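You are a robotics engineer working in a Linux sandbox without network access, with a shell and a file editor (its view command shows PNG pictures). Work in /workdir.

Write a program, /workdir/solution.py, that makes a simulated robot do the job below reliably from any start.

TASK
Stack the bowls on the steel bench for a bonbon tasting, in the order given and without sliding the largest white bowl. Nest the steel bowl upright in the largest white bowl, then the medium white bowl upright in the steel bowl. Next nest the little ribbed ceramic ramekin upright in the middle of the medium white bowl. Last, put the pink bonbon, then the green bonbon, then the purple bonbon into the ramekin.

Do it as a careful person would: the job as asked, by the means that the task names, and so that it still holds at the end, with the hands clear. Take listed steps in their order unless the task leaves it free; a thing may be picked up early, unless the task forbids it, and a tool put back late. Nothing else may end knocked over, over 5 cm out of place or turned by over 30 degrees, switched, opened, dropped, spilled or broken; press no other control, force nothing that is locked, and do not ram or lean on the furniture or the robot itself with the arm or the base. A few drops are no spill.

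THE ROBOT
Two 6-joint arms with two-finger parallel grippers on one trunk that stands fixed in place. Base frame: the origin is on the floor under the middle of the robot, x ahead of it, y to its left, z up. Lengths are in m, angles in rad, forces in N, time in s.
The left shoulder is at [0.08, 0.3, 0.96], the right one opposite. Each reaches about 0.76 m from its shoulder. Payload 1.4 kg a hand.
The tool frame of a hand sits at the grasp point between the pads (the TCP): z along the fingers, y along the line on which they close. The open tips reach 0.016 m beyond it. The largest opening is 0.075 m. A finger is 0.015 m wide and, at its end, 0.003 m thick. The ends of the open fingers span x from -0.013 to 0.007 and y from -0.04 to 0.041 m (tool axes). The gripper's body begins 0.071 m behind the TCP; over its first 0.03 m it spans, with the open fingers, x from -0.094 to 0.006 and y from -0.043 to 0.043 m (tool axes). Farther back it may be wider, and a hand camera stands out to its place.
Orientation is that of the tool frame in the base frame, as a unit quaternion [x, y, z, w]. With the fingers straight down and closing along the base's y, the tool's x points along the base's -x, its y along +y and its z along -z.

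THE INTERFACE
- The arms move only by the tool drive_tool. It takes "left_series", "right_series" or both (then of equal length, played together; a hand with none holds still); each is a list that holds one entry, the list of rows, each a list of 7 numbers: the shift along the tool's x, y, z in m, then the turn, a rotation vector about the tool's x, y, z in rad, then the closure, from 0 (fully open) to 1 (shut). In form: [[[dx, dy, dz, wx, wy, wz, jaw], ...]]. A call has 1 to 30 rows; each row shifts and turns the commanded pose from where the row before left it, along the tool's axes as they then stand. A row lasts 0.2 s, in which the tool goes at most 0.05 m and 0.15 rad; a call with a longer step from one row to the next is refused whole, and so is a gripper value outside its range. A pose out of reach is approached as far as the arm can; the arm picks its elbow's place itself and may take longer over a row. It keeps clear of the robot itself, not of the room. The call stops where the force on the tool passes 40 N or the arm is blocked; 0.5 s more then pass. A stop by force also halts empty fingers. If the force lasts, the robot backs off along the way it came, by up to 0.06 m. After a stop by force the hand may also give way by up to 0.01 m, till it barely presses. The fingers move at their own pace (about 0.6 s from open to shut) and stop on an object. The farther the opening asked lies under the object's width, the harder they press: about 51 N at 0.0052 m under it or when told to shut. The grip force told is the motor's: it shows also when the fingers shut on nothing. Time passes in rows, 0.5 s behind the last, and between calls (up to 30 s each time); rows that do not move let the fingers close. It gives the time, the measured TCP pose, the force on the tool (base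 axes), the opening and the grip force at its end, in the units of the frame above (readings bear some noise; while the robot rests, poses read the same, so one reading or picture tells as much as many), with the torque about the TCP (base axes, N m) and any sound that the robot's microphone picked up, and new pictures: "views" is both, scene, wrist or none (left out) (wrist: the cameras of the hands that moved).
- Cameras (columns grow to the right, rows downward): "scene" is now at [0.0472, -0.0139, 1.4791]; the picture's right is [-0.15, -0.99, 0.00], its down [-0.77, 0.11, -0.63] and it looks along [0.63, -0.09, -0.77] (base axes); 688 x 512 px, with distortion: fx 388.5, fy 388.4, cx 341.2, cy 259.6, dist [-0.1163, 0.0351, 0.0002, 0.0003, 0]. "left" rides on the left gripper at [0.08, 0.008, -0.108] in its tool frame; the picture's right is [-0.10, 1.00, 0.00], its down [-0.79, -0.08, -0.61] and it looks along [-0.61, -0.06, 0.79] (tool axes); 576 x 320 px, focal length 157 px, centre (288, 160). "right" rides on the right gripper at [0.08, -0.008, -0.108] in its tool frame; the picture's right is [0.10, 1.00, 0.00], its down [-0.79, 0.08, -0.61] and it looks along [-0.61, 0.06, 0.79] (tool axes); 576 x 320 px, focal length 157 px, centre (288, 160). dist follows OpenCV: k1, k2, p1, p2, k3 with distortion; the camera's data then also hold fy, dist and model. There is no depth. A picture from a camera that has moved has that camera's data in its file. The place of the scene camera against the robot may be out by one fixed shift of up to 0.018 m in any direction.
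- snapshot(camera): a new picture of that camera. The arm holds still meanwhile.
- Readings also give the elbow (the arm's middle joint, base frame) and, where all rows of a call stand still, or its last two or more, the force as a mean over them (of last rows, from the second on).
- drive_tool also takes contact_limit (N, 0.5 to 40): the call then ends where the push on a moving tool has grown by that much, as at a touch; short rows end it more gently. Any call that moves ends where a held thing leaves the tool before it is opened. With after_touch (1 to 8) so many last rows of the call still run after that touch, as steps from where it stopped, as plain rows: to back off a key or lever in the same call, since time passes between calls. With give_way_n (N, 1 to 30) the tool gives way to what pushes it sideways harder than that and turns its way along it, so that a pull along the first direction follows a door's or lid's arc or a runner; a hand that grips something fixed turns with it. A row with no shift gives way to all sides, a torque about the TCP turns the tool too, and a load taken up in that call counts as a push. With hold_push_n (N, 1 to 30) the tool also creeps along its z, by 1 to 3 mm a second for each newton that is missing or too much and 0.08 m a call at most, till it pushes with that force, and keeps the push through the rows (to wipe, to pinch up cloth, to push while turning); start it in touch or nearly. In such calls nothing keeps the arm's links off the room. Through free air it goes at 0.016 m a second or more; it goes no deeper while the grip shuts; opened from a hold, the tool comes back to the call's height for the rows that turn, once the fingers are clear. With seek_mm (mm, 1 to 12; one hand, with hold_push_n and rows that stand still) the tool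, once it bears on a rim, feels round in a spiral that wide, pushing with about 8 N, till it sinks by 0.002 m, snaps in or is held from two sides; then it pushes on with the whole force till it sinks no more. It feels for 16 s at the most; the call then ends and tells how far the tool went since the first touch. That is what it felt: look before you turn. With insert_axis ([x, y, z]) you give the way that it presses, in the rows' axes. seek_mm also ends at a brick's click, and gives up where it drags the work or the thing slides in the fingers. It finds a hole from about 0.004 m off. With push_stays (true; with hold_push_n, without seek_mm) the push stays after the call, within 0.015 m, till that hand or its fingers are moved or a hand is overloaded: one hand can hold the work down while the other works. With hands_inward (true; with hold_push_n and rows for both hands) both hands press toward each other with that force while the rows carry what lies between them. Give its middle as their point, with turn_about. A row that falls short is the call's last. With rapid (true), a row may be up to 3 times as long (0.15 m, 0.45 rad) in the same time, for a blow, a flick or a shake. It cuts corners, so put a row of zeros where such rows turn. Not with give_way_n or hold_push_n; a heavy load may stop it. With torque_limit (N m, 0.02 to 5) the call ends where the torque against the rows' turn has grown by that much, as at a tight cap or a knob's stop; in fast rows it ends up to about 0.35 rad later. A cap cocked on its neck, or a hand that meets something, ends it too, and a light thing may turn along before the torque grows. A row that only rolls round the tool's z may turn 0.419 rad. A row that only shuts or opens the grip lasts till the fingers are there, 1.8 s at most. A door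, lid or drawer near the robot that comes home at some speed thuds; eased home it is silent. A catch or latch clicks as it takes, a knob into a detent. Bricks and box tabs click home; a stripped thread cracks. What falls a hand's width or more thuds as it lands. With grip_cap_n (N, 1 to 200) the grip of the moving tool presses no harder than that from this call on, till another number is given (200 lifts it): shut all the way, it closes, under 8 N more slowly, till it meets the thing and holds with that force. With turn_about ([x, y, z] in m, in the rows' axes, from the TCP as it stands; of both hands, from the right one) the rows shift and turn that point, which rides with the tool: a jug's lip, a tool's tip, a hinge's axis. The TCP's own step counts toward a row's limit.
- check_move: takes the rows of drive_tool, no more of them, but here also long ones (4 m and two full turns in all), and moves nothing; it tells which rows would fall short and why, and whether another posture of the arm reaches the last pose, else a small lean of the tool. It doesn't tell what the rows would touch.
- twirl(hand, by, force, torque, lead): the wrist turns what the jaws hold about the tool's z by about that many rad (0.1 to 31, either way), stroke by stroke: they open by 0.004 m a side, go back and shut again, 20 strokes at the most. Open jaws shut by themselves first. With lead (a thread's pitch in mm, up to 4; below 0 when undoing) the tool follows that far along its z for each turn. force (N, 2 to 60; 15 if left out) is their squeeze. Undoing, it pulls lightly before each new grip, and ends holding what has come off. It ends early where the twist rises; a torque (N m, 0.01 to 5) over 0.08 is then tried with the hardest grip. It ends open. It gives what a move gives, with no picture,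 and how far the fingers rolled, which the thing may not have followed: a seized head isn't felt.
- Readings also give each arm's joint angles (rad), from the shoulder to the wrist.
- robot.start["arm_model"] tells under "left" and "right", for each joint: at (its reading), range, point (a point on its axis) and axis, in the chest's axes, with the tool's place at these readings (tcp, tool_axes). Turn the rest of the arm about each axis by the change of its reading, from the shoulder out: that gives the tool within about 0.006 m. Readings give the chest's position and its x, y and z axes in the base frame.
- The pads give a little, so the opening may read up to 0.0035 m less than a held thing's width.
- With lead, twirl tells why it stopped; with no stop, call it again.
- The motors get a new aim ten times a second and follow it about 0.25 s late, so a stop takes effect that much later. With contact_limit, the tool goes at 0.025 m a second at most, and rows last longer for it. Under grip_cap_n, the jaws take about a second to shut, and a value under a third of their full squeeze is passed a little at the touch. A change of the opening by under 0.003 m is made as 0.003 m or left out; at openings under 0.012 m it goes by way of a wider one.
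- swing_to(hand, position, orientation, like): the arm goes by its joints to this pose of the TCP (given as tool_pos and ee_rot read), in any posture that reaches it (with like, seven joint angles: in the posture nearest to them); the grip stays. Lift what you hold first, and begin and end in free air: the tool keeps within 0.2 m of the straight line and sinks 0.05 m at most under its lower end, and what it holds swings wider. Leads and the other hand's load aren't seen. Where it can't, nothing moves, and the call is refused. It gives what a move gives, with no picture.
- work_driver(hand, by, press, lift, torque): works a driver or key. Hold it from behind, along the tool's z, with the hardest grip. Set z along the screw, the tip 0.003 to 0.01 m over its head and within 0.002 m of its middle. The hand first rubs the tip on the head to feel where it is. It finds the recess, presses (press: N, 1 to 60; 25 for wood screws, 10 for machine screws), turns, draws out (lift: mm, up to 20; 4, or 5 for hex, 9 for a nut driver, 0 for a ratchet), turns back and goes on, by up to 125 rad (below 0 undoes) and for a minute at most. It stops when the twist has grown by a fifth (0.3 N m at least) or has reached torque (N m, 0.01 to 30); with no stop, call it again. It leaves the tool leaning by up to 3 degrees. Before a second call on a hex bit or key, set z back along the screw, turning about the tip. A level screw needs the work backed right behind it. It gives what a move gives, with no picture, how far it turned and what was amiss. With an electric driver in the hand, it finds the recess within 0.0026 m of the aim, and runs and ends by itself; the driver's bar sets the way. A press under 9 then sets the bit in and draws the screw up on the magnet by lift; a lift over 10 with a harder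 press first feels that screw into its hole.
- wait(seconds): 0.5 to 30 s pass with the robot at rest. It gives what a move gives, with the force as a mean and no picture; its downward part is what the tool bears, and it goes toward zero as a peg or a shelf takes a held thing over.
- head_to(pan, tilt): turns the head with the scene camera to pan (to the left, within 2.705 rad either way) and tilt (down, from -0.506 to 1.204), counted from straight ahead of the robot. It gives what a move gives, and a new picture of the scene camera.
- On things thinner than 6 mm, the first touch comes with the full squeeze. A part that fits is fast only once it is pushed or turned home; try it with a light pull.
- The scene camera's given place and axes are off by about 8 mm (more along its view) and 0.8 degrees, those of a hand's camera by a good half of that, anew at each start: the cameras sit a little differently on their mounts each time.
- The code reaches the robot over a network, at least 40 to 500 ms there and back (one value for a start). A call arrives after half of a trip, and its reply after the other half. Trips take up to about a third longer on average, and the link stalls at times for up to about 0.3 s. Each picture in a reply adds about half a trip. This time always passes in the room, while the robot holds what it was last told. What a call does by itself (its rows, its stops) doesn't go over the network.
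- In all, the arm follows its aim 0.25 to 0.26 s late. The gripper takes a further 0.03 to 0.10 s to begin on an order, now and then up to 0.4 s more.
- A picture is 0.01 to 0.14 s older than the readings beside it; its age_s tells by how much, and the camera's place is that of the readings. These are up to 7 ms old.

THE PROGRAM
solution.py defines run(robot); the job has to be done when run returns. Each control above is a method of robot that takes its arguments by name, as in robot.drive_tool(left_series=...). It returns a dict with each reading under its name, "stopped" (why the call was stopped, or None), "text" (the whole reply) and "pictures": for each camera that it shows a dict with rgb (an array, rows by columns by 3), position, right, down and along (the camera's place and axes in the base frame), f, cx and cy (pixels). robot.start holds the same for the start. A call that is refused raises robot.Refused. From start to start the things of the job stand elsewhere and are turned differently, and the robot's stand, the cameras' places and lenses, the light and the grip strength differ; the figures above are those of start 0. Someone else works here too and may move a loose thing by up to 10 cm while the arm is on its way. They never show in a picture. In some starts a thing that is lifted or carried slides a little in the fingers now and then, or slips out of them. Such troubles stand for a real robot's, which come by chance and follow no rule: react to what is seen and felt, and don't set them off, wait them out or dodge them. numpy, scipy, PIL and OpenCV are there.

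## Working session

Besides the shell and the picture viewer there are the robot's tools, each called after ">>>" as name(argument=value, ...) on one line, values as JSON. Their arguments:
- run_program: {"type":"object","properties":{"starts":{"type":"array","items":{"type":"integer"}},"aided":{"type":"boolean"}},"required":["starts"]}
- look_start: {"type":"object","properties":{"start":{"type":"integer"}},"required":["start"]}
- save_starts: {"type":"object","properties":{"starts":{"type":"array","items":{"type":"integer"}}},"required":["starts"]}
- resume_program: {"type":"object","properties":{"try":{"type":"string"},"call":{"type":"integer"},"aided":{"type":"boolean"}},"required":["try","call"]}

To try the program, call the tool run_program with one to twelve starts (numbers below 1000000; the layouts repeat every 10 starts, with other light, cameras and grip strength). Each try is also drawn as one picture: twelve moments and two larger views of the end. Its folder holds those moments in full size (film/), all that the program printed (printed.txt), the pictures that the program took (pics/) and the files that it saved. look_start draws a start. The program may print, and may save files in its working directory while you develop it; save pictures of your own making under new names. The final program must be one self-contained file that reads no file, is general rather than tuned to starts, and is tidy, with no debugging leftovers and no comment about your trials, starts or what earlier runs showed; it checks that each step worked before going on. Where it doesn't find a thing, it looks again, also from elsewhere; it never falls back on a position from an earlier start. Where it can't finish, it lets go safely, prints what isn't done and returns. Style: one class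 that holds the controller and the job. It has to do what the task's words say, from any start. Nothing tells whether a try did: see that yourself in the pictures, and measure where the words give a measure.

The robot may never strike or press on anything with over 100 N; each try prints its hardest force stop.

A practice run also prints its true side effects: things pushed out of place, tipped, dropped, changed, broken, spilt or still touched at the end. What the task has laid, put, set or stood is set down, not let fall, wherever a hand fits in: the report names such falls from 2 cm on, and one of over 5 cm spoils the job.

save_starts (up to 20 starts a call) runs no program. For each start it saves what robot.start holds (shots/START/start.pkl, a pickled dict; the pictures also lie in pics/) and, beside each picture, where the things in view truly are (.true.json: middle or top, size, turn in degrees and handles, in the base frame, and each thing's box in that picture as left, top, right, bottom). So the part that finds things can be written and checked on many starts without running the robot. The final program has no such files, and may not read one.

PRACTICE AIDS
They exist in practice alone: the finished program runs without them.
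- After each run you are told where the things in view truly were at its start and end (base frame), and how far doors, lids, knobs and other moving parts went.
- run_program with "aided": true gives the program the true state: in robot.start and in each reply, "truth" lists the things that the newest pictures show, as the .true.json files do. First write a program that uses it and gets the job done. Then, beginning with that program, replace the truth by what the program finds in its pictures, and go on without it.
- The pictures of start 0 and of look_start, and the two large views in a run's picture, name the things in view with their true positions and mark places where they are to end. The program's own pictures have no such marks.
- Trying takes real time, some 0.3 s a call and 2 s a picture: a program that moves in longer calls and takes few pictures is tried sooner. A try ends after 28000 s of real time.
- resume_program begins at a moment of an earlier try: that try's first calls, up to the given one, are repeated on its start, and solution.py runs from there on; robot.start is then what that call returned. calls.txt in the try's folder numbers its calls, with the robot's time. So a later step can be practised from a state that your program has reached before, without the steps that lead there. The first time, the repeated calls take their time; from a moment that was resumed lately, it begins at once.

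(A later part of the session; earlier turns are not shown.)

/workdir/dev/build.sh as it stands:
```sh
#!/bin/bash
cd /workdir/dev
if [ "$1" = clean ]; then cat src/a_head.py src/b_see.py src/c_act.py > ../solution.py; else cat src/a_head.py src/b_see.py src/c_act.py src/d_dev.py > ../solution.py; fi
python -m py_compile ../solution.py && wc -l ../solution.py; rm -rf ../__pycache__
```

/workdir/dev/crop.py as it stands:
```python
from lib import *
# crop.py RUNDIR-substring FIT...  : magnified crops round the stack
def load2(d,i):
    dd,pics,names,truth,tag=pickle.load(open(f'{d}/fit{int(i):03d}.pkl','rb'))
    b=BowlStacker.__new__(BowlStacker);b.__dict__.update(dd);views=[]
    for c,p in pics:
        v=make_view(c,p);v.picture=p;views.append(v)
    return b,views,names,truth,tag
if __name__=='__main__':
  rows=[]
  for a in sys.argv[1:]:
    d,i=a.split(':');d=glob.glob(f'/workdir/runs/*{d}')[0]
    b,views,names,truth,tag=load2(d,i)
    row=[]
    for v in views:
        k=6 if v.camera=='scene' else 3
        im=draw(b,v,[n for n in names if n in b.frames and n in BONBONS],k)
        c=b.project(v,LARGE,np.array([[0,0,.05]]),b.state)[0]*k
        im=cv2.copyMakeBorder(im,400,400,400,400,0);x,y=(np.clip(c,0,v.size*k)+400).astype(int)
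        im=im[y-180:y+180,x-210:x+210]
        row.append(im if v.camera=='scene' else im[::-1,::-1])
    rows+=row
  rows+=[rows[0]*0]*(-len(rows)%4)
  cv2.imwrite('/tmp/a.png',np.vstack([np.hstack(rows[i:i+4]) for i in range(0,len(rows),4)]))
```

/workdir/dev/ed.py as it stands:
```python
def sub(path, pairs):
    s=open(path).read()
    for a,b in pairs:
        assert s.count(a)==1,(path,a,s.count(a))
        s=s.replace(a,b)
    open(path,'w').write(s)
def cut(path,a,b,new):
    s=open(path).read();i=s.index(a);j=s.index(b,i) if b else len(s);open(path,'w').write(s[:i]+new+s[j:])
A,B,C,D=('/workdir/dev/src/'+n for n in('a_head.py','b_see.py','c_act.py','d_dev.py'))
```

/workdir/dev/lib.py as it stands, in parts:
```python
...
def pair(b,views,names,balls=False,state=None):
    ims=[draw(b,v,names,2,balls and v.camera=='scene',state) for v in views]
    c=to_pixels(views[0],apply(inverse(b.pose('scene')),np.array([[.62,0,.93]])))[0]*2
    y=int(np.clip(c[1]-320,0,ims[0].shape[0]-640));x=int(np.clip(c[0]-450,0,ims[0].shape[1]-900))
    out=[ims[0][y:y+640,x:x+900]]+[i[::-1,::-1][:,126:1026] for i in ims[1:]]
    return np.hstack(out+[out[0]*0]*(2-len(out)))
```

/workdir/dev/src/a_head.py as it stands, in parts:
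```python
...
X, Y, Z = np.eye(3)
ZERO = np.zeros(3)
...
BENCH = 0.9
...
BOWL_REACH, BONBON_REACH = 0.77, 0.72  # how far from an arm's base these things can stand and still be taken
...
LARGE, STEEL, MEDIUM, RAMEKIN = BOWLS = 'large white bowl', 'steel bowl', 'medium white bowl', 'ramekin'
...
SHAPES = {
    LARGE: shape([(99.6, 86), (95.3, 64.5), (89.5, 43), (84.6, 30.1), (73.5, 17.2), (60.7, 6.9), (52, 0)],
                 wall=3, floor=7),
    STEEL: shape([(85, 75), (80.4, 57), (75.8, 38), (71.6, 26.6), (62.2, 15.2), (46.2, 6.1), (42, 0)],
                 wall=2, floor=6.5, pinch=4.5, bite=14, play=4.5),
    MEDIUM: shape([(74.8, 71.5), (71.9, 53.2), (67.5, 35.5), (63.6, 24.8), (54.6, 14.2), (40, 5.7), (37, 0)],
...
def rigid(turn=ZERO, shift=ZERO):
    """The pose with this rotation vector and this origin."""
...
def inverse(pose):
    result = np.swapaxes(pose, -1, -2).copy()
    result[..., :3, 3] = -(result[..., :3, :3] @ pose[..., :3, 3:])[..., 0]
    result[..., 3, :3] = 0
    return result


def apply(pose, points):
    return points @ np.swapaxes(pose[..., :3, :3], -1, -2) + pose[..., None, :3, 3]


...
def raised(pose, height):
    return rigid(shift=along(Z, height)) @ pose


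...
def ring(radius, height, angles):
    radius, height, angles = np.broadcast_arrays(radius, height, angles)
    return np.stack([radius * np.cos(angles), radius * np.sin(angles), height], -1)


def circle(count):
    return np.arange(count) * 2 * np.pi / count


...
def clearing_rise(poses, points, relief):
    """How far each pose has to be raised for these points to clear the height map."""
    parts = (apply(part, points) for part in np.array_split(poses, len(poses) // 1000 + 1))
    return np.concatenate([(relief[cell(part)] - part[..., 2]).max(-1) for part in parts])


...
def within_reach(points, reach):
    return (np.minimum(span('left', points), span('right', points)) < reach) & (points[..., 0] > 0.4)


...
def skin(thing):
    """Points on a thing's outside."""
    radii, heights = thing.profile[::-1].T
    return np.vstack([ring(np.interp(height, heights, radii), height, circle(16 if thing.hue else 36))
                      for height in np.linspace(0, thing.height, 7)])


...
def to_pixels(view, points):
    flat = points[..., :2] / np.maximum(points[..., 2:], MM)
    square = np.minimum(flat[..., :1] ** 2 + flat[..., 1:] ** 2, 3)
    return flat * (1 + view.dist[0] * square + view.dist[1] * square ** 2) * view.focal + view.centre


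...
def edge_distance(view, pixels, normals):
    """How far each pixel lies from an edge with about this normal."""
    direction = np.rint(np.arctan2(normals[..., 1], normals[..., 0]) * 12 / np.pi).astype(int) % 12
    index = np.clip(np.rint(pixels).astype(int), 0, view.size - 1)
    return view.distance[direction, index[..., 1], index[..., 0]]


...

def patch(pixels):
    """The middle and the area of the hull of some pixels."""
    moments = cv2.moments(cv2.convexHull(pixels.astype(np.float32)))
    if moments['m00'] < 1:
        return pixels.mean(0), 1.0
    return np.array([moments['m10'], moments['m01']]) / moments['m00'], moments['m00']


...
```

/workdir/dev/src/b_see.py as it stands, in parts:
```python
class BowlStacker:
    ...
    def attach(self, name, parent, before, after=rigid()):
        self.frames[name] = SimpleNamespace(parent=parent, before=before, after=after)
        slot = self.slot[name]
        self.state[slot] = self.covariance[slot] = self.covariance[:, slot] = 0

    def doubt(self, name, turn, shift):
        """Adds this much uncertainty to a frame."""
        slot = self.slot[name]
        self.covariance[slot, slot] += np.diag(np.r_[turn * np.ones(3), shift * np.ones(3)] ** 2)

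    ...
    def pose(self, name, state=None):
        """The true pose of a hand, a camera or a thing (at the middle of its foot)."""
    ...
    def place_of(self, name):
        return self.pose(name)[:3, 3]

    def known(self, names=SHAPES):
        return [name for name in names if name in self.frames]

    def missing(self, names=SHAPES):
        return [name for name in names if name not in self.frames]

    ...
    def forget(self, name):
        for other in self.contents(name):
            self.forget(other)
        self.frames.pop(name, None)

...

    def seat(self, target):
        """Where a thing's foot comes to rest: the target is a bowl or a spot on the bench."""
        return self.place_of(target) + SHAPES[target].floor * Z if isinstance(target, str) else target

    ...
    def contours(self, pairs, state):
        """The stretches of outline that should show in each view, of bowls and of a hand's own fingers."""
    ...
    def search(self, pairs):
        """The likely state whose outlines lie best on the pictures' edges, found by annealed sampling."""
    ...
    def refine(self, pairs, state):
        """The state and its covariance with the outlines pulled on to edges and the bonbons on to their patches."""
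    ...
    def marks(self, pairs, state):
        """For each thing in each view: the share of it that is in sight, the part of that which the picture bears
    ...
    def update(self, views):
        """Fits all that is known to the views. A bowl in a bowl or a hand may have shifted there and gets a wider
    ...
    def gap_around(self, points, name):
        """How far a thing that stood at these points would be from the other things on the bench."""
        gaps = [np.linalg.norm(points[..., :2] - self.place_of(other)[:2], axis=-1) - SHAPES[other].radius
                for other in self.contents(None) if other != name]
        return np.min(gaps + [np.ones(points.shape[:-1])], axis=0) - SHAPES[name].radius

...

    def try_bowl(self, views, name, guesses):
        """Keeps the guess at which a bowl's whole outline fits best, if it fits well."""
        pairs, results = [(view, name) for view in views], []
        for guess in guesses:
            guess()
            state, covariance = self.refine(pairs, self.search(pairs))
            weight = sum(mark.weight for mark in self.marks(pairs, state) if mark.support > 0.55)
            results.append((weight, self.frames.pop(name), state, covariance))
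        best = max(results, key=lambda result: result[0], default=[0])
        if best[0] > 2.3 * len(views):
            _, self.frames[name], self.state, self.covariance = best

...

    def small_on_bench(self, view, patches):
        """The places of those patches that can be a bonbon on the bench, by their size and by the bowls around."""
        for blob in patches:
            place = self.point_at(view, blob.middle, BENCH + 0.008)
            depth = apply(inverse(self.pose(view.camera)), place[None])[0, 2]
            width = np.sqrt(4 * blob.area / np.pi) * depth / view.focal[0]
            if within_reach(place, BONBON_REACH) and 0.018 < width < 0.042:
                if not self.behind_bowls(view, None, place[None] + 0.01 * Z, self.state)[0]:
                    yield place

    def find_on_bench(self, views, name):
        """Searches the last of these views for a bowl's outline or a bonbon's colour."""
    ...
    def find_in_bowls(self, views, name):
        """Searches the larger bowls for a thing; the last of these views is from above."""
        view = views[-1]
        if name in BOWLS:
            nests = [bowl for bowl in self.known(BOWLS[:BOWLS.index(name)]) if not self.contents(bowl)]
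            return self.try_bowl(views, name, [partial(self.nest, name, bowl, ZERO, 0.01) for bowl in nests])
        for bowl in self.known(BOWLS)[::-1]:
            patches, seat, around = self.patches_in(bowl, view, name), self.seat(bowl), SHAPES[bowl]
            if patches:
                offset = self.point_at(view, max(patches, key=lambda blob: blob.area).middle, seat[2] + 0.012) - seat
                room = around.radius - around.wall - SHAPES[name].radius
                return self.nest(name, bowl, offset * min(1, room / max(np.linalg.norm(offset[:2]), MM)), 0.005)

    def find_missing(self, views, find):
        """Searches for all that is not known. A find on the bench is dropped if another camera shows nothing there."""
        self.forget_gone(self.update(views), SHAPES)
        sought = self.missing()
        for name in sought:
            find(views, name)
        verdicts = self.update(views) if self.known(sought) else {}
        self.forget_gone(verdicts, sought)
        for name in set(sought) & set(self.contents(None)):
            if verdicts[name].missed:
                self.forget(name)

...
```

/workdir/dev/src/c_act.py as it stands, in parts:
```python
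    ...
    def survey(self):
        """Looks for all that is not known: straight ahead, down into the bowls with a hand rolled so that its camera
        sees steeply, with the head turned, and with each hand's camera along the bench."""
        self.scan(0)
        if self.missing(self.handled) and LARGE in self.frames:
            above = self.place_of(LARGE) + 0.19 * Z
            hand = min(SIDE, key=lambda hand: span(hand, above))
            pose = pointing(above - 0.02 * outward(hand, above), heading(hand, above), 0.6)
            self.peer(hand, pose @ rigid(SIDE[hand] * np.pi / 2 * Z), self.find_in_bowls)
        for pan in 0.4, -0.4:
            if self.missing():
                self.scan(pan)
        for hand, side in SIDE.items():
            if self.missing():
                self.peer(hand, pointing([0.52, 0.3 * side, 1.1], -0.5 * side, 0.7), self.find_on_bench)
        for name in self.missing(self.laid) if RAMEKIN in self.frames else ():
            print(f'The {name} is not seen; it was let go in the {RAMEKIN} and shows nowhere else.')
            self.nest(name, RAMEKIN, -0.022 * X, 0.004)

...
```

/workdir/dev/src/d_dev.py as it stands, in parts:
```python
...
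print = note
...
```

View /tmp/a.png

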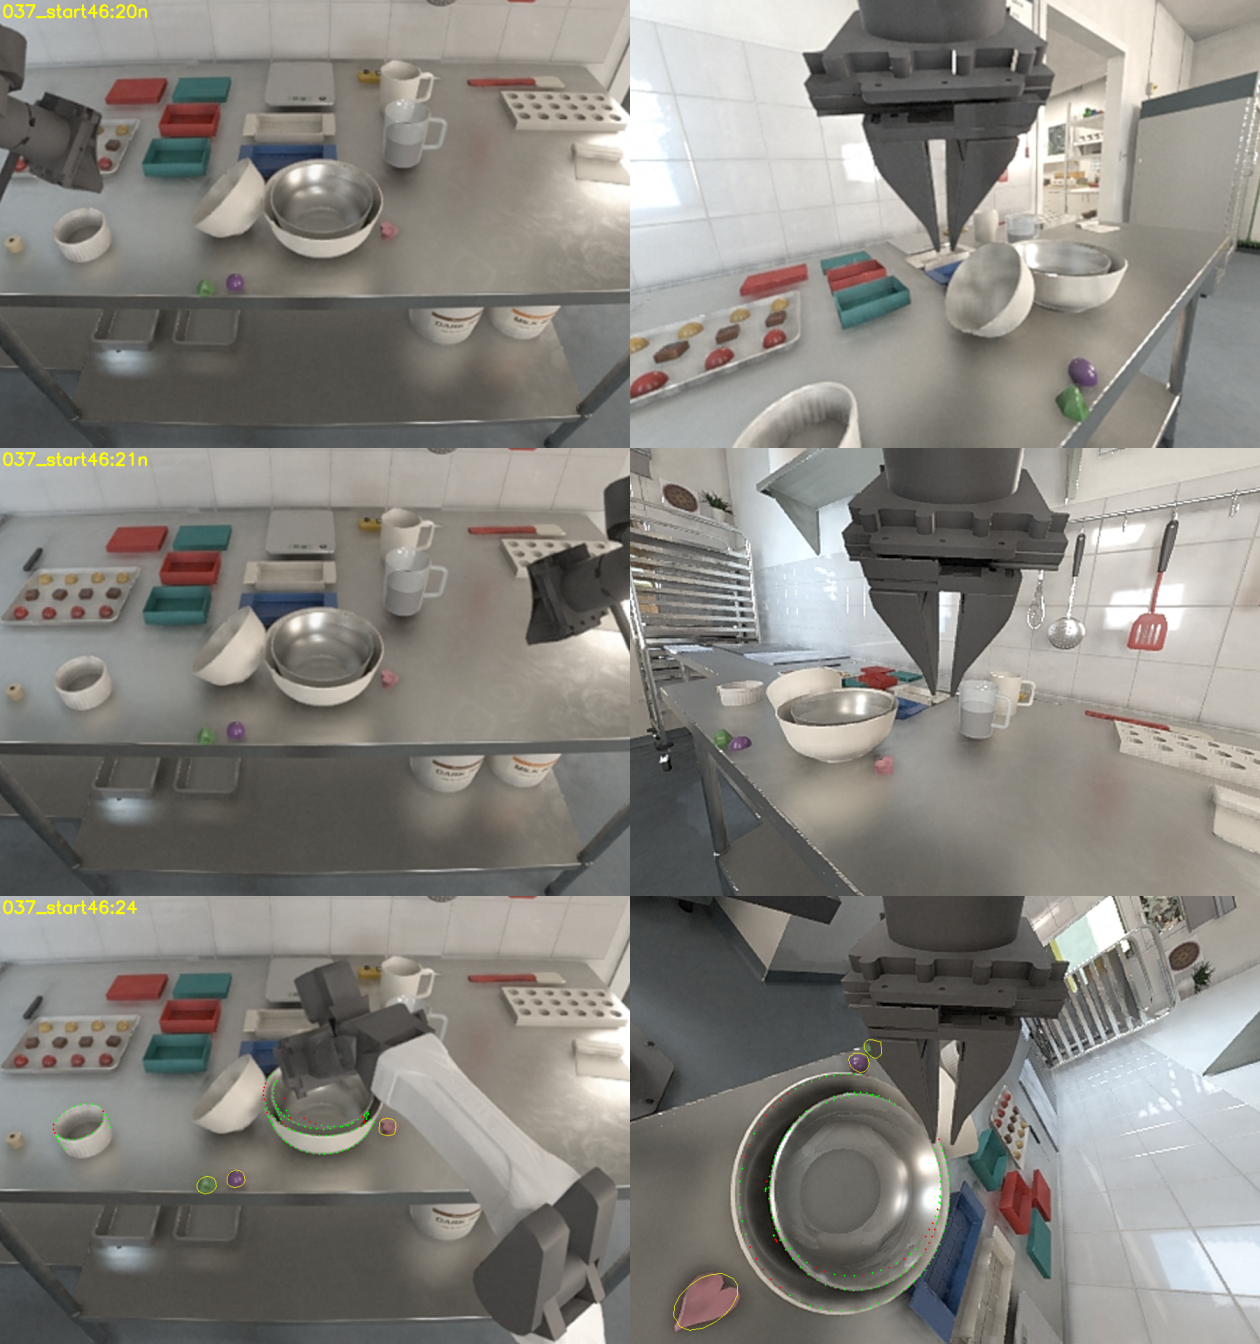

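```bash
cd /workdir/runs; for d in 0[123]*_start*; do [ -f $d/dev.txt ] && awk -v d=$d '/TAKE|LAY/{c=$0} /left the tool/ && /!!/{print d, substr(c,13,45), substr($0,1,32)}' $d/dev.txt; done; ls -d 0*_start* | cut -c1-3 | uniq -c | tr '\n' ' '; grep -l "Not done" 03[0-7]*/dev.txt
```

```text
011_start10     !! 53 drive_tool stopped in r
011_start10     !! 100 drive_tool stopped in 
011_start10     !! 143 drive_tool stopped in 
011_start11     !! 254 drive_tool stopped in 
011_start12     !! 68 drive_tool stopped in r
011_start12     !! 137 drive_tool stopped in 
011_start13     !! 116 drive_tool stopped in 
011_start13     !! 137 drive_tool stopped in 
011_start13     !! 212 drive_tool stopped in 
011_start15     !! 50 drive_tool stopped in r
013_start2  LAY left green bonbon ramekin    !! 191 drive_tool stopped in 
013_start3  LAY left green bonbon ramekin    !! 262 drive_tool stopped in 
013_start4  LAY right purple bonbon ramekin    !! 293 drive_tool stopped in 
013_start8  TAKE right purple bonbon pitch 48 gape 0.046    !! 383 drive_tool stopped in 
013_start8  TAKE right purple bonbon pitch 48 gape 0.046    !! 495 drive_tool stopped in 
013_start9  TAKE left green bonbon pitch 32 gape 0.046    !! 269 drive_tool stopped in 
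013_start9  TAKE left green bonbon pitch 32 gape 0.046    !! 293 drive_tool stopped in 
014_start10     !! 81 drive_tool stopped in r
014_start10     !! 152 drive_tool stopped in 
014_start10     !! 208 drive_tool stopped in 
014_start10     !! 209 swing_to stopped (left
014_start10     !! 299 drive_tool stopped in 
014_start13     !! 45 drive_tool stopped in r
014_start13     !! 46 swing_to stopped (left 
014_start13     !! 72 drive_tool stopped in r
014_start13     !! 92 drive_tool stopped in r
014_start13     !! 266 drive_tool stopped in 
014_start17     !! 28 drive_tool stopped in r
014_start17     !! 46 drive_tool stopped in r
014_start18     !! 65 drive_tool stopped in r
014_start18     !! 66 swing_to stopped (left 
015_start20     !! 153 drive_tool stopped in 
015_start20     !! 170 drive_tool stopped in 
015_start20     !! 188 drive_tool stopped in 
015_start20     !! 375 drive_tool stopped in 
015_start21     !! 46 drive_tool stopped in r
015_start21     !! 64 drive_tool stopped in r
015_start21     !! 117 drive_tool stopped in 
015_start21     !! 243 drive_tool stopped in 
015_start21     !! 286 drive_tool stopped in 
015_start21     !! 346 drive_tool stopped in 
015_start22     !! 126 drive_tool stopped in 
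015_start22     !! 297 drive_tool stopped in 
015_start23     !! 95 drive_tool stopped in r
015_start26     !! 103 drive_tool stopped in 
015_start26     !! 225 drive_tool stopped in 
015_start26     !! 241 drive_tool stopped in 
015_start27     !! 64 drive_tool stopped in r
015_start27     !! 202 drive_tool stopped in 
015_start27     !! 219 drive_tool stopped in 
015_start27     !! 337 drive_tool stopped in 
015_start29     !! 136 drive_tool stopped in 
015_start29     !! 192 drive_tool stopped in 
015_start29     !! 245 drive_tool stopped in 
017_start21     !! 29 drive_tool stopped in r
017_start21     !! 114 drive_tool stopped in 
017_start21     !! 176 drive_tool stopped in 
017_start21     !! 345 drive_tool stopped in 
017_start21     !! 365 drive_tool stopped in 
017_start22     !! 25 drive_tool stopped in r
017_start22     !! 194 drive_tool stopped in 
017_start22     !! 195 swing_to stopped (left
017_start22     !! 294 drive_tool stopped in 
017_start22     !! 340 drive_tool stopped in 
017_start23     !! 196 drive_tool stopped in 
017_start27     !! 93 drive_tool stopped in r
017_start27     !! 179 drive_tool stopped in 
017_start27     !! 204 drive_tool stopped in 
017_start27     !! 275 drive_tool stopped in 
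017_start29     !! 48 drive_tool stopped in r
017_start29     !! 147 drive_tool stopped in 
017_start29     !! 174 drive_tool stopped in 
017_start29     !! 198 drive_tool stopped in 
017_start29     !! 216 drive_tool stopped in 
017_start29     !! 323 drive_tool stopped in 
017_start29     !! 341 drive_tool stopped in 
017_start29     !! 367 drive_tool stopped in 
019_start23     !! 85 drive_tool stopped in r
019_start23     !! 103 drive_tool stopped in 
019_start23     !! 106 drive_tool stopped in 
020_start21     !! 249 drive_tool stopped in 
020_start22     !! 41 drive_tool stopped in r
020_start22     !! 153 drive_tool stopped in 
020_start23     !! 138 drive_tool stopped in 
020_start23     !! 195 drive_tool stopped in 
020_start29     !! 30 drive_tool stopped in r
020_start29     !! 87 drive_tool stopped in r
020_start29     !! 114 drive_tool stopped in 
020_start29     !! 220 drive_tool stopped in 
021_start22     !! 80 drive_tool stopped in r
021_start22     !! 192 drive_tool stopped in 
021_start22     !! 195 drive_tool stopped in 
021_start22     !! 314 drive_tool stopped in 
021_start22     !! 354 drive_tool stopped in 
021_start22     !! 355 swing_to stopped (left
021_start22     !! 375 drive_tool stopped in 
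021_start23     !! 89 drive_tool stopped in r
021_start23     !! 108 drive_tool stopped in 
021_start23     !! 270 drive_tool stopped in 
021_start29     !! 64 drive_tool stopped in r
021_start29     !! 71 drive_tool stopped in r
022_start22     !! 199 drive_tool stopped in 
022_start22     !! 281 drive_tool stopped in 
022_start22     !! 305 drive_tool stopped in 
022_start22     !! 306 swing_to stopped (left
022_start22     !! 366 drive_tool stopped in 
022_start22     !! 572 drive_tool stopped in 
022_start22     !! 624 drive_tool stopped in 
022_start22     !! 660 drive_tool stopped in 
022_start23     !! 31 drive_tool stopped in r
022_start23     !! 182 drive_tool stopped in 
022_start23     !! 309 drive_tool stopped in 
022_start23     !! 385 drive_tool stopped in 
022_start23     !! 649 drive_tool stopped in 
022_start29     !! 36 drive_tool stopped in r
022_start29     !! 66 drive_tool stopped in r
022_start29     !! 91 drive_tool stopped in r
022_start29     !! 94 drive_tool stopped in r
022_start29     !! 142 drive_tool stopped in 
022_start29     !! 422 drive_tool stopped in 
023_start0  TAKE left green bonbon pitch 44 gape 0.046    !! 265 drive_tool stopped in 
023_start3  TAKE right pink bonbon pitch 48 gape 0.046    !! 165 drive_tool stopped in 
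023_start4  LAY right ramekin medium white bowl    !! 161 drive_tool stopped in 
023_start4  TAKE right ramekin pitch 56 gape 0.032    !! 185 drive_tool stopped in 
023_start5  TAKE right pink bonbon pitch 44 gape 0.046    !! 157 drive_tool stopped in 
023_start5  TAKE right pink bonbon pitch 48 gape 0.046    !! 189 drive_tool stopped in 
023_start8  LAY right green bonbon ramekin    !! 275 drive_tool stopped in 
023_start9  LAY right pink bonbon ramekin    !! 209 drive_tool stopped in 
025_start21     !! 26 drive_tool stopped in r
025_start21     !! 110 drive_tool stopped in 
025_start21     !! 161 drive_tool stopped in 
025_start21     !! 192 drive_tool stopped in 
025_start21     !! 220 drive_tool stopped in 
025_start22     !! 26 drive_tool stopped in r
025_start22     !! 35 drive_tool stopped in r
025_start22     !! 52 drive_tool stopped in r
025_start22     !! 113 drive_tool stopped in 
025_start22     !! 134 drive_tool stopped in 
025_start22     !! 174 drive_tool stopped in 
025_start22     !! 177 drive_tool stopped in 
025_start22     !! 243 drive_tool stopped in 
025_start22     !! 304 drive_tool stopped in 
025_start22     !! 334 drive_tool stopped in 
025_start22     !! 374 drive_tool stopped in 
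025_start22     !! 441 drive_tool stopped in 
025_start23     !! 31 drive_tool stopped in r
025_start23     !! 40 drive_tool stopped in r
025_start23     !! 45 drive_tool stopped in r
025_start23     !! 66 drive_tool stopped in r
025_start23     !! 67 swing_to stopped (right
025_start23     !! 73 drive_tool stopped in r
025_start23     !! 90 drive_tool stopped in r
025_start23     !! 137 drive_tool stopped in 
025_start23     !! 195 drive_tool stopped in 
025_start23     !! 198 drive_tool stopped in 
025_start23     !! 201 drive_tool stopped in 
025_start23     !! 228 drive_tool stopped in 
025_start23     !! 235 drive_tool stopped in 
025_start23     !! 242 drive_tool stopped in 
025_start23     !! 274 drive_tool stopped in 
025_start23     !! 336 drive_tool stopped in 
025_start23     !! 345 drive_tool stopped in 
025_start28     !! 205 drive_tool stopped in 
025_start28     !! 220 drive_tool stopped in 
025_start28     !! 227 drive_tool stopped in 
025_start28     !! 253 drive_tool stopped in 
025_start28     !! 285 drive_tool stopped in 
025_start28     !! 290 drive_tool stopped in 
025_start28     !! 301 drive_tool stopped in 
025_start29     !! 44 drive_tool stopped in r
025_start29     !! 74 drive_tool stopped in r
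025_start29     !! 139 drive_tool stopped in 
025_start29     !! 167 drive_tool stopped in 
025_start29     !! 180 drive_tool stopped in 
025_start29     !! 207 drive_tool stopped in 
025_start29     !! 224 drive_tool stopped in 
025_start29     !! 282 drive_tool stopped in 
025_start29     !! 287 drive_tool stopped in 
025_start29     !! 292 drive_tool stopped in 
025_start29     !! 305 drive_tool stopped in 
025_start29     !! 340 drive_tool stopped in 
025_start29     !! 391 drive_tool stopped in 
025_start29     !! 406 drive_tool stopped in 
026_start21     !! 28 drive_tool stopped in r
026_start21     !! 35 drive_tool stopped in r
026_start21     !! 44 drive_tool stopped in r
026_start21     !! 70 drive_tool stopped in r
026_start21     !! 77 drive_tool stopped in r
026_start21     !! 143 drive_tool stopped in 
026_start21     !! 157 drive_tool stopped in 
026_start21     !! 215 drive_tool stopped in 
026_start22     !! 25 drive_tool stopped in r
026_start22     !! 38 drive_tool stopped in r
026_start22     !! 58 drive_tool stopped in r
026_start22     !! 64 drive_tool stopped in r
026_start22     !! 69 drive_tool stopped in r
026_start22     !! 193 drive_tool stopped in 
026_start23     !! 42 drive_tool stopped in r
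026_start23     !! 46 drive_tool stopped in r
026_start23     !! 126 drive_tool stopped in 
026_start23     !! 223 drive_tool stopped in 
026_start23     !! 328 drive_tool stopped in 
026_start23     !! 344 drive_tool stopped in 
026_start29     !! 29 drive_tool stopped in r
026_start29     !! 31 drive_tool stopped in r
026_start29     !! 304 drive_tool stopped in 
027_start20     !! 114 drive_tool stopped in 
027_start20     !! 302 drive_tool stopped in 
027_start20     !! 331 drive_tool stopped in 
027_start21     !! 288 drive_tool stopped in 
027_start22     !! 73 drive_tool stopped in r
027_start22     !! 183 drive_tool stopped in 
027_start22     !! 248 drive_tool stopped in 
027_start22     !! 271 drive_tool stopped in 
027_start22     !! 309 drive_tool stopped in 
027_start22     !! 430 drive_tool stopped in 
027_start27     !! 77 drive_tool stopped in r
027_start27     !! 222 drive_tool stopped in 
027_start27     !! 546 drive_tool stopped in 
027_start27     !! 559 drive_tool stopped in 
027_start29     !! 27 drive_tool stopped in r
027_start29     !! 99 drive_tool stopped in r
027_start29     !! 249 drive_tool stopped in 
028_start21     !! 58 drive_tool stopped in r
028_start21     !! 94 drive_tool stopped in r
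028_start21     !! 97 drive_tool stopped in r
028_start21     !! 100 drive_tool stopped in 
028_start21     !! 115 drive_tool stopped in 
028_start21     !! 133 drive_tool stopped in 
028_start21     !! 183 drive_tool stopped in 
028_start21     !! 186 drive_tool stopped in 
028_start21     !! 192 drive_tool stopped in 
028_start23     !! 44 drive_tool stopped in r
028_start23     !! 56 drive_tool stopped in r
028_start23     !! 65 drive_tool stopped in r
028_start23     !! 83 drive_tool stopped in r
028_start23     !! 95 drive_tool stopped in r
028_start23     !! 140 drive_tool stopped in 
028_start23     !! 143 drive_tool stopped in 
028_start23     !! 229 drive_tool stopped in 
028_start23     !! 253 drive_tool stopped in 
028_start27     !! 157 drive_tool stopped in 
028_start27     !! 220 drive_tool stopped in 
028_start29     !! 35 drive_tool stopped in r
028_start29     !! 41 drive_tool stopped in r
028_start29     !! 92 drive_tool stopped in r
028_start29     !! 122 drive_tool stopped in 
028_start29     !! 137 drive_tool stopped in 
028_start29     !! 152 drive_tool stopped in 
028_start29     !! 219 drive_tool stopped in 
029_start10  TAKE right pink bonbon pitch 44 gape 0.046    !! 169 drive_tool stopped in 
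029_start11  TAKE right pink bonbon pitch 48 gape 0.046    !! 164 drive_tool stopped in 
029_start11  TAKE right pink bonbon pitch 48 gape 0.046    !! 172 drive_tool stopped in 
029_start11  TAKE left purple bonbon pitch 36 gape 0.046    !! 418 drive_tool stopped in 
029_start11  TAKE left purple bonbon pitch 36 gape 0.046    !! 543 drive_tool stopped in 
029_start12  TAKE left purple bonbon pitch 32 gape 0.046    !! 290 drive_tool stopped in 
029_start12  TAKE right purple bonbon pitch 36 gape 0.046    !! 333 drive_tool stopped in 
029_start12  TAKE right purple bonbon pitch 36 gape 0.046    !! 338 drive_tool stopped in 
029_start12  TAKE right purple bonbon pitch 36 gape 0.046    !! 339 swing_to stopped (righ
029_start13  TAKE right purple bonbon pitch 40 gape 0.046    !! 257 drive_tool stopped in 
029_start13  TAKE right purple bonbon pitch 40 gape 0.046    !! 258 drive_tool stopped in 
029_start14  TAKE right pink bonbon pitch 44 gape 0.046    !! 194 drive_tool stopped in 
029_start15  LAY right pink bonbon ramekin    !! 197 drive_tool stopped in 
029_start15  TAKE right green bonbon pitch 44 gape 0.046    !! 315 drive_tool stopped in 
029_start16  TAKE left purple bonbon pitch 28 gape 0.046    !! 254 drive_tool stopped in 
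029_start17  TAKE right purple bonbon pitch 48 gape 0.046    !! 265 drive_tool stopped in 
029_start18  TAKE right pink bonbon pitch 48 gape 0.046    !! 166 drive_tool stopped in 
029_start18  TAKE left green bonbon pitch 44 gape 0.046    !! 218 drive_tool stopped in 
029_start18  TAKE left purple bonbon pitch 32 gape 0.046    !! 391 drive_tool stopped in 
030_start20     !! 28 drive_tool stopped in r
030_start23     !! 194 drive_tool stopped in 
030_start28     !! 188 drive_tool stopped in 
031_start13     !! 34 drive_tool stopped in r
031_start13     !! 40 drive_tool stopped in r
031_start13     !! 61 drive_tool stopped in r
031_start13     !! 73 drive_tool stopped in r
031_start13     !! 88 drive_tool stopped in r
031_start13     !! 136 drive_tool stopped in 
031_start13     !! 142 drive_tool stopped in 
031_start21     !! 45 drive_tool stopped in r
031_start21     !! 60 drive_tool stopped in r
031_start21     !! 84 drive_tool stopped in r
031_start21     !! 93 drive_tool stopped in r
031_start21     !! 102 drive_tool stopped in 
031_start21     !! 111 drive_tool stopped in 
031_start21     !! 171 drive_tool stopped in 
031_start21     !! 204 drive_tool stopped in 
031_start21     !! 216 drive_tool stopped in 
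031_start21     !! 219 drive_tool stopped in 
031_start23     !! 150 drive_tool stopped in 
031_start23     !! 177 drive_tool stopped in 
031_start23     !! 192 drive_tool stopped in 
031_start23     !! 210 drive_tool stopped in 
031_start23     !! 228 drive_tool stopped in 
031_start29     !! 43 drive_tool stopped in r
031_start29     !! 58 drive_tool stopped in r
031_start29     !! 76 drive_tool stopped in r
031_start29     !! 174 drive_tool stopped in 
032_start11     !! 31 drive_tool stopped in r
032_start11     !! 220 drive_tool stopped in 
032_start11     !! 240 drive_tool stopped in 
032_start12     !! 150 drive_tool stopped in 
032_start12     !! 315 drive_tool stopped in 
032_start12     !! 359 drive_tool stopped in 
032_start12     !! 396 drive_tool stopped in 
032_start13     !! 76 drive_tool stopped in r
032_start13     !! 99 drive_tool stopped in r
032_start13     !! 103 drive_tool stopped in 
032_start13     !! 126 drive_tool stopped in 
032_start13     !! 251 drive_tool stopped in 
032_start13     !! 420 drive_tool stopped in 
032_start14     !! 33 drive_tool stopped in r
032_start14     !! 49 drive_tool stopped in r
032_start14     !! 51 drive_tool stopped in r
032_start14     !! 291 drive_tool stopped in 
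032_start14     !! 706 drive_tool stopped in 
032_start18     !! 480 drive_tool stopped in 
033_start13     !! 183 drive_tool stopped in 
033_start13     !! 403 drive_tool stopped in 
033_start14     !! 37 drive_tool stopped in r
033_start14     !! 75 drive_tool stopped in r
033_start27     !! 31 drive_tool stopped in r
033_start27     !! 182 drive_tool stopped in 
033_start27     !! 214 drive_tool stopped in 
034_start32  LAY left medium white bowl steel bowl    !! 68 drive_tool stopped in r
034_start32  LAY left medium white bowl steel bowl    !! 102 drive_tool stopped in 
034_start34  TAKE right pink bonbon pitch 48 gape 0.046 a    !! 206 drive_tool stopped in 
034_start35  TAKE left purple bonbon pitch 32 gape 0.046     !! 507 drive_tool stopped in 
034_start39  TAKE right green bonbon pitch 48 gape 0.046     !! 315 drive_tool stopped in 
036_start33     !! 286 drive_tool stopped in 
037_start40  TAKE left ramekin pitch 48 gape 0.032 aim 0.    !! 111 drive_tool stopped in 
037_start46  LAY left medium white bowl steel bowl    !! 75 drive_tool stopped in r
      1 002       1 003       1 004       1 006       2 007       1 008       1 009      10 010      10 011       2 012      10 013       8 014       7 015       1 016       6 017       1 018       3 019       4 020       3 021       3 022      10 023       3 024       5 025       4 026       6 027       4 028      10 029       6 030       4 031       6 032       6 033      10 034       2 035       6 036      10 037       1 038 034_start36/dev.txt
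037_start45/dev.txt
037_start46/dev.txt
037_start47/dev.txt
```

```bash
cd /workdir/dev; cat > e21.py <<'EOF'
from ed import *
sub(A,[('''def patch(pixels):''','''def without_edges(view, contours):
    """The view less the edges along these contours."""
    taken = np.zeros(view.size[::-1], np.uint8)
    for contour in contours:
        ends = contour.pixels[:, None] + (contour.normals[:, ::-1] * [1, -1])[:, None] * [[-2], [2]]
        cv2.polylines(taken, np.rint(ends).astype(np.int32), False, 1, 2)
    distance = [cv2.distanceTransform(taken | (part > 0), cv2.DIST_L2, 3) for part in view.distance]
    return SimpleNamespace(**{**vars(view), 'distance': np.array(distance)})


def patch(pixels):''')])
cut(B,"    def try_bowl(self","    def small_on_bench",'''    def unexplained(self, views):
        return [without_edges(view, self.contours([(view, bowl) for bowl in self.known(BOWLS)], self.state))
                for view in views]

    def try_bowl(self, views, name, guesses):
        """Keeps the guess at which a bowl's whole outline fits best, if it fits well."""
        pairs, results = [(view, name) for view in views], []
        for guess in guesses:
            guess()
            state, covariance = self.refine(pairs, self.search(pairs))
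            weight = sum(mark.weight for mark in self.marks(pairs, state) if mark.support > 0.55)
            results.append((weight, self.frames.pop(name), state, covariance))
        best = max(results, key=lambda result: result[0], default=[0])
        if best[0] > 2.3 * len(views):
            _, self.frames[name], self.state, self.covariance = best

    def rim_score(self, view, name, poses, blur):
        """How well a bowl's rim would lie on the picture's edges at each of these poses."""
        thing = SHAPES[name]
        rim = ring(thing.radius - thing.wall / 2, thing.height, circle(40))
        pixels = to_pixels(view, apply(inverse(self.pose(view.camera)) @ poses, rim))
        normals = (np.roll(pixels, 1, axis=1) - np.roll(pixels, -1, axis=1))[..., ::-1] * [1, -1]
        return (1 / (1 + (edge_distance(view, pixels, normals) / blur) ** 2)).mean(1)

    def likely_places(self, view, name):
        """The free places on the bench at which a bowl's rim fits best."""
        grid = np.stack(np.meshgrid(np.arange(0.4, 0.85, 0.004), np.arange(-0.8, 0.8, 0.004), [BENCH]), -1)[:, :, 0]
        free = within_reach(grid, BOWL_REACH) & (self.gap_around(grid, name) > -0.035)
        score = np.zeros(free.shape)
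        score[free] = self.rim_score(view, name, rigid(shift=grid[free]), 1.5)
        peaks = (score == maximum_filter(score, 7)) & free
        return grid[peaks][np.argsort(-score[peaks])[:4]]

    def likely_tilt(self, views, name, seed):
        """The pose, at rest on or near the stack at any tilt, at which a bowl's rim fits best, by annealed sampling."""
        thing, relief, random = SHAPES[name], self.relief(0), np.random.default_rng(seed)
        draws = random.uniform(-1, 1, (20000, 2, 3)) * [[1.3, 1.3, 0], [0.2, 0.2, 0]]
        for blur in np.geomspace(6, 1.5, 7):
            poses = rigid(draws[:, 0], self.place_of(LARGE) + draws[:, 1]) @ rigid(shift=-thing.height * Z)
            poses = raised(poses, clearing_rise(poses, skin(thing)[::2] * [0.9, 0.9, 1], relief))
            order = np.argsort(-sum(self.rim_score(view, name, poses, blur) for view in views))[:200]
            jitter = random.normal(size=(3000, 2, 3)) * [[0.025, 0.025, 0], [0.002, 0.002, 0]] * blur
            draws = np.vstack([draws[order], np.repeat(draws[order], 15, axis=0) + jitter])
        return poses[order[0]]

''')
sub(B,[('''    def seat(self, target):''','''    def lean(self, name, pose):
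        """Notes that a bowl lies tilted, at about this pose."""
        up = SHAPES[name].height * Z
        self.attach(name, None, pose @ rigid(shift=up), rigid(shift=-up))
        self.doubt(name, 0.08, 0.006)

    def seat(self, target):'''),
('''            return self.try_bowl(views, name, [partial(self.nest, name, bowl, ZERO, 0.01) for bowl in nests])
''','''            guesses = [partial(self.nest, name, bowl, ZERO, 0.01) for bowl in nests]
            return self.try_bowl(self.unexplained(views), name, guesses)
'''),
('''    def find_missing(self''','''    def find_around(self, views, name):
        """Searches the bench for a thing; a bowl that has been in a hand may also lie tilted."""
        self.find_on_bench(views, name)
        if name in self.missing(self.handled & set(BOWLS)) and LARGE in self.frames:
            views = self.unexplained(views)
            guesses = [partial(self.lean, name, self.likely_tilt(views, name, seed)) for seed in range(3)]
            self.try_bowl(views, name, guesses)

    def find_missing(self''')])
sub(C,[("-0.5 * side, 0.7), self.find_on_bench)","-0.5 * side, 0.7), self.find_around)")])
EOF
python e21.py; ./build.sh; cat > t_tilt.py <<'EOF'
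from crop import *
rows=[]
for a in sys.argv[2:]:
    d,i=a.split(':');d=glob.glob(f'/workdir/runs/*{d}')[0]
    b,views,names,truth,tag=load2(d,i);name=[n for n in BOWLS if n.startswith(sys.argv[1])][0]
    b.forget(name);b.update(views);t=time.time();V=b.unexplained(views)
    for s in range(3):
        P=b.likely_tilt(V,name,s);print(a,(apply(P,Z[None]*SHAPES[name].height/2)[0]-b.place_of(LARGE)-.043*Z)*1e3,P[:3,2],[round(b.rim_score(v,name,P[None],1.5)[0],2) for v in V])
    b.find_around(views,name);print('found',name in b.frames,time.time()-t,'true',(np.array(truth[name]['centre'])-truth[LARGE]['centre'])*1e3,truth[name].get('tilt'))
    if name in b.frames:
        r=b.update(views)[name];P=b.pose(name);print((apply(P,Z[None]*SHAPES[name].height/2)[0]-b.place_of(LARGE)-.043*Z)*1e3,P[:3,2],r)
    rows.append(cv2.resize(pair(b,views,b.known()),None,fx=.7,fy=.7,interpolation=cv2.INTER_AREA))
cv2.imwrite('/tmp/a.png',np.vstack(rows))
EOF
python t_tilt.py med 037_start46:20 037_start46:21 037_start46:23
```

```text
1576 ../solution.py
037_start46:20 [ 189.73 -159.49   26.71] [-0.83 -0.55 -0.09] [np.float32(0.48), np.float32(0.71)]
037_start46:20 [ 19.57 148.85   5.96] [0.16 0.7  0.7 ] [np.float32(0.78), np.float32(0.78)]
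037_start46:20 [ 21.33 148.4    6.06] [0.17 0.7  0.69] [np.float32(0.82), np.float32(0.73)]
found True 3.4988808631896973 true [ 16. 149.  11.] 45
[ 15.69 149.55   9.54] [0.16 0.69 0.71] namespace(cameras={'scene', 'left camera'}, missed=False, gone=False, support=np.float64(0.8253968253968254), weight=np.float64(8.500335037790666))
037_start46:21 [164.31  73.04   5.19] [0.58 0.01 0.82] [np.float32(0.77), np.float32(0.57)]
037_start46:21 [168.28  73.97   5.06] [0.57 0.04 0.82] [np.float32(0.8), np.float32(0.53)]
037_start46:21 [201.22  67.66   5.27] [ 0.55 -0.29  0.79] [np.float32(0.78), np.float32(0.6)]
found False 3.4775123596191406 true [ 16. 149.  11.] 45
037_start46:23 [193.42 -36.     5.12] [0.53 0.26 0.81] [np.float32(0.65), np.float32(0.77)]
037_start46:23 [172.61   7.72   5.32] [0.56 0.25 0.79] [np.float32(0.73), np.float32(0.68)]
037_start46:23 [190.91 -26.46   5.25] [0.55 0.28 0.79] [np.float32(0.77), np.float32(0.64)]
found False 3.5813984870910645 true [ 16. 149.  11.] 45
```

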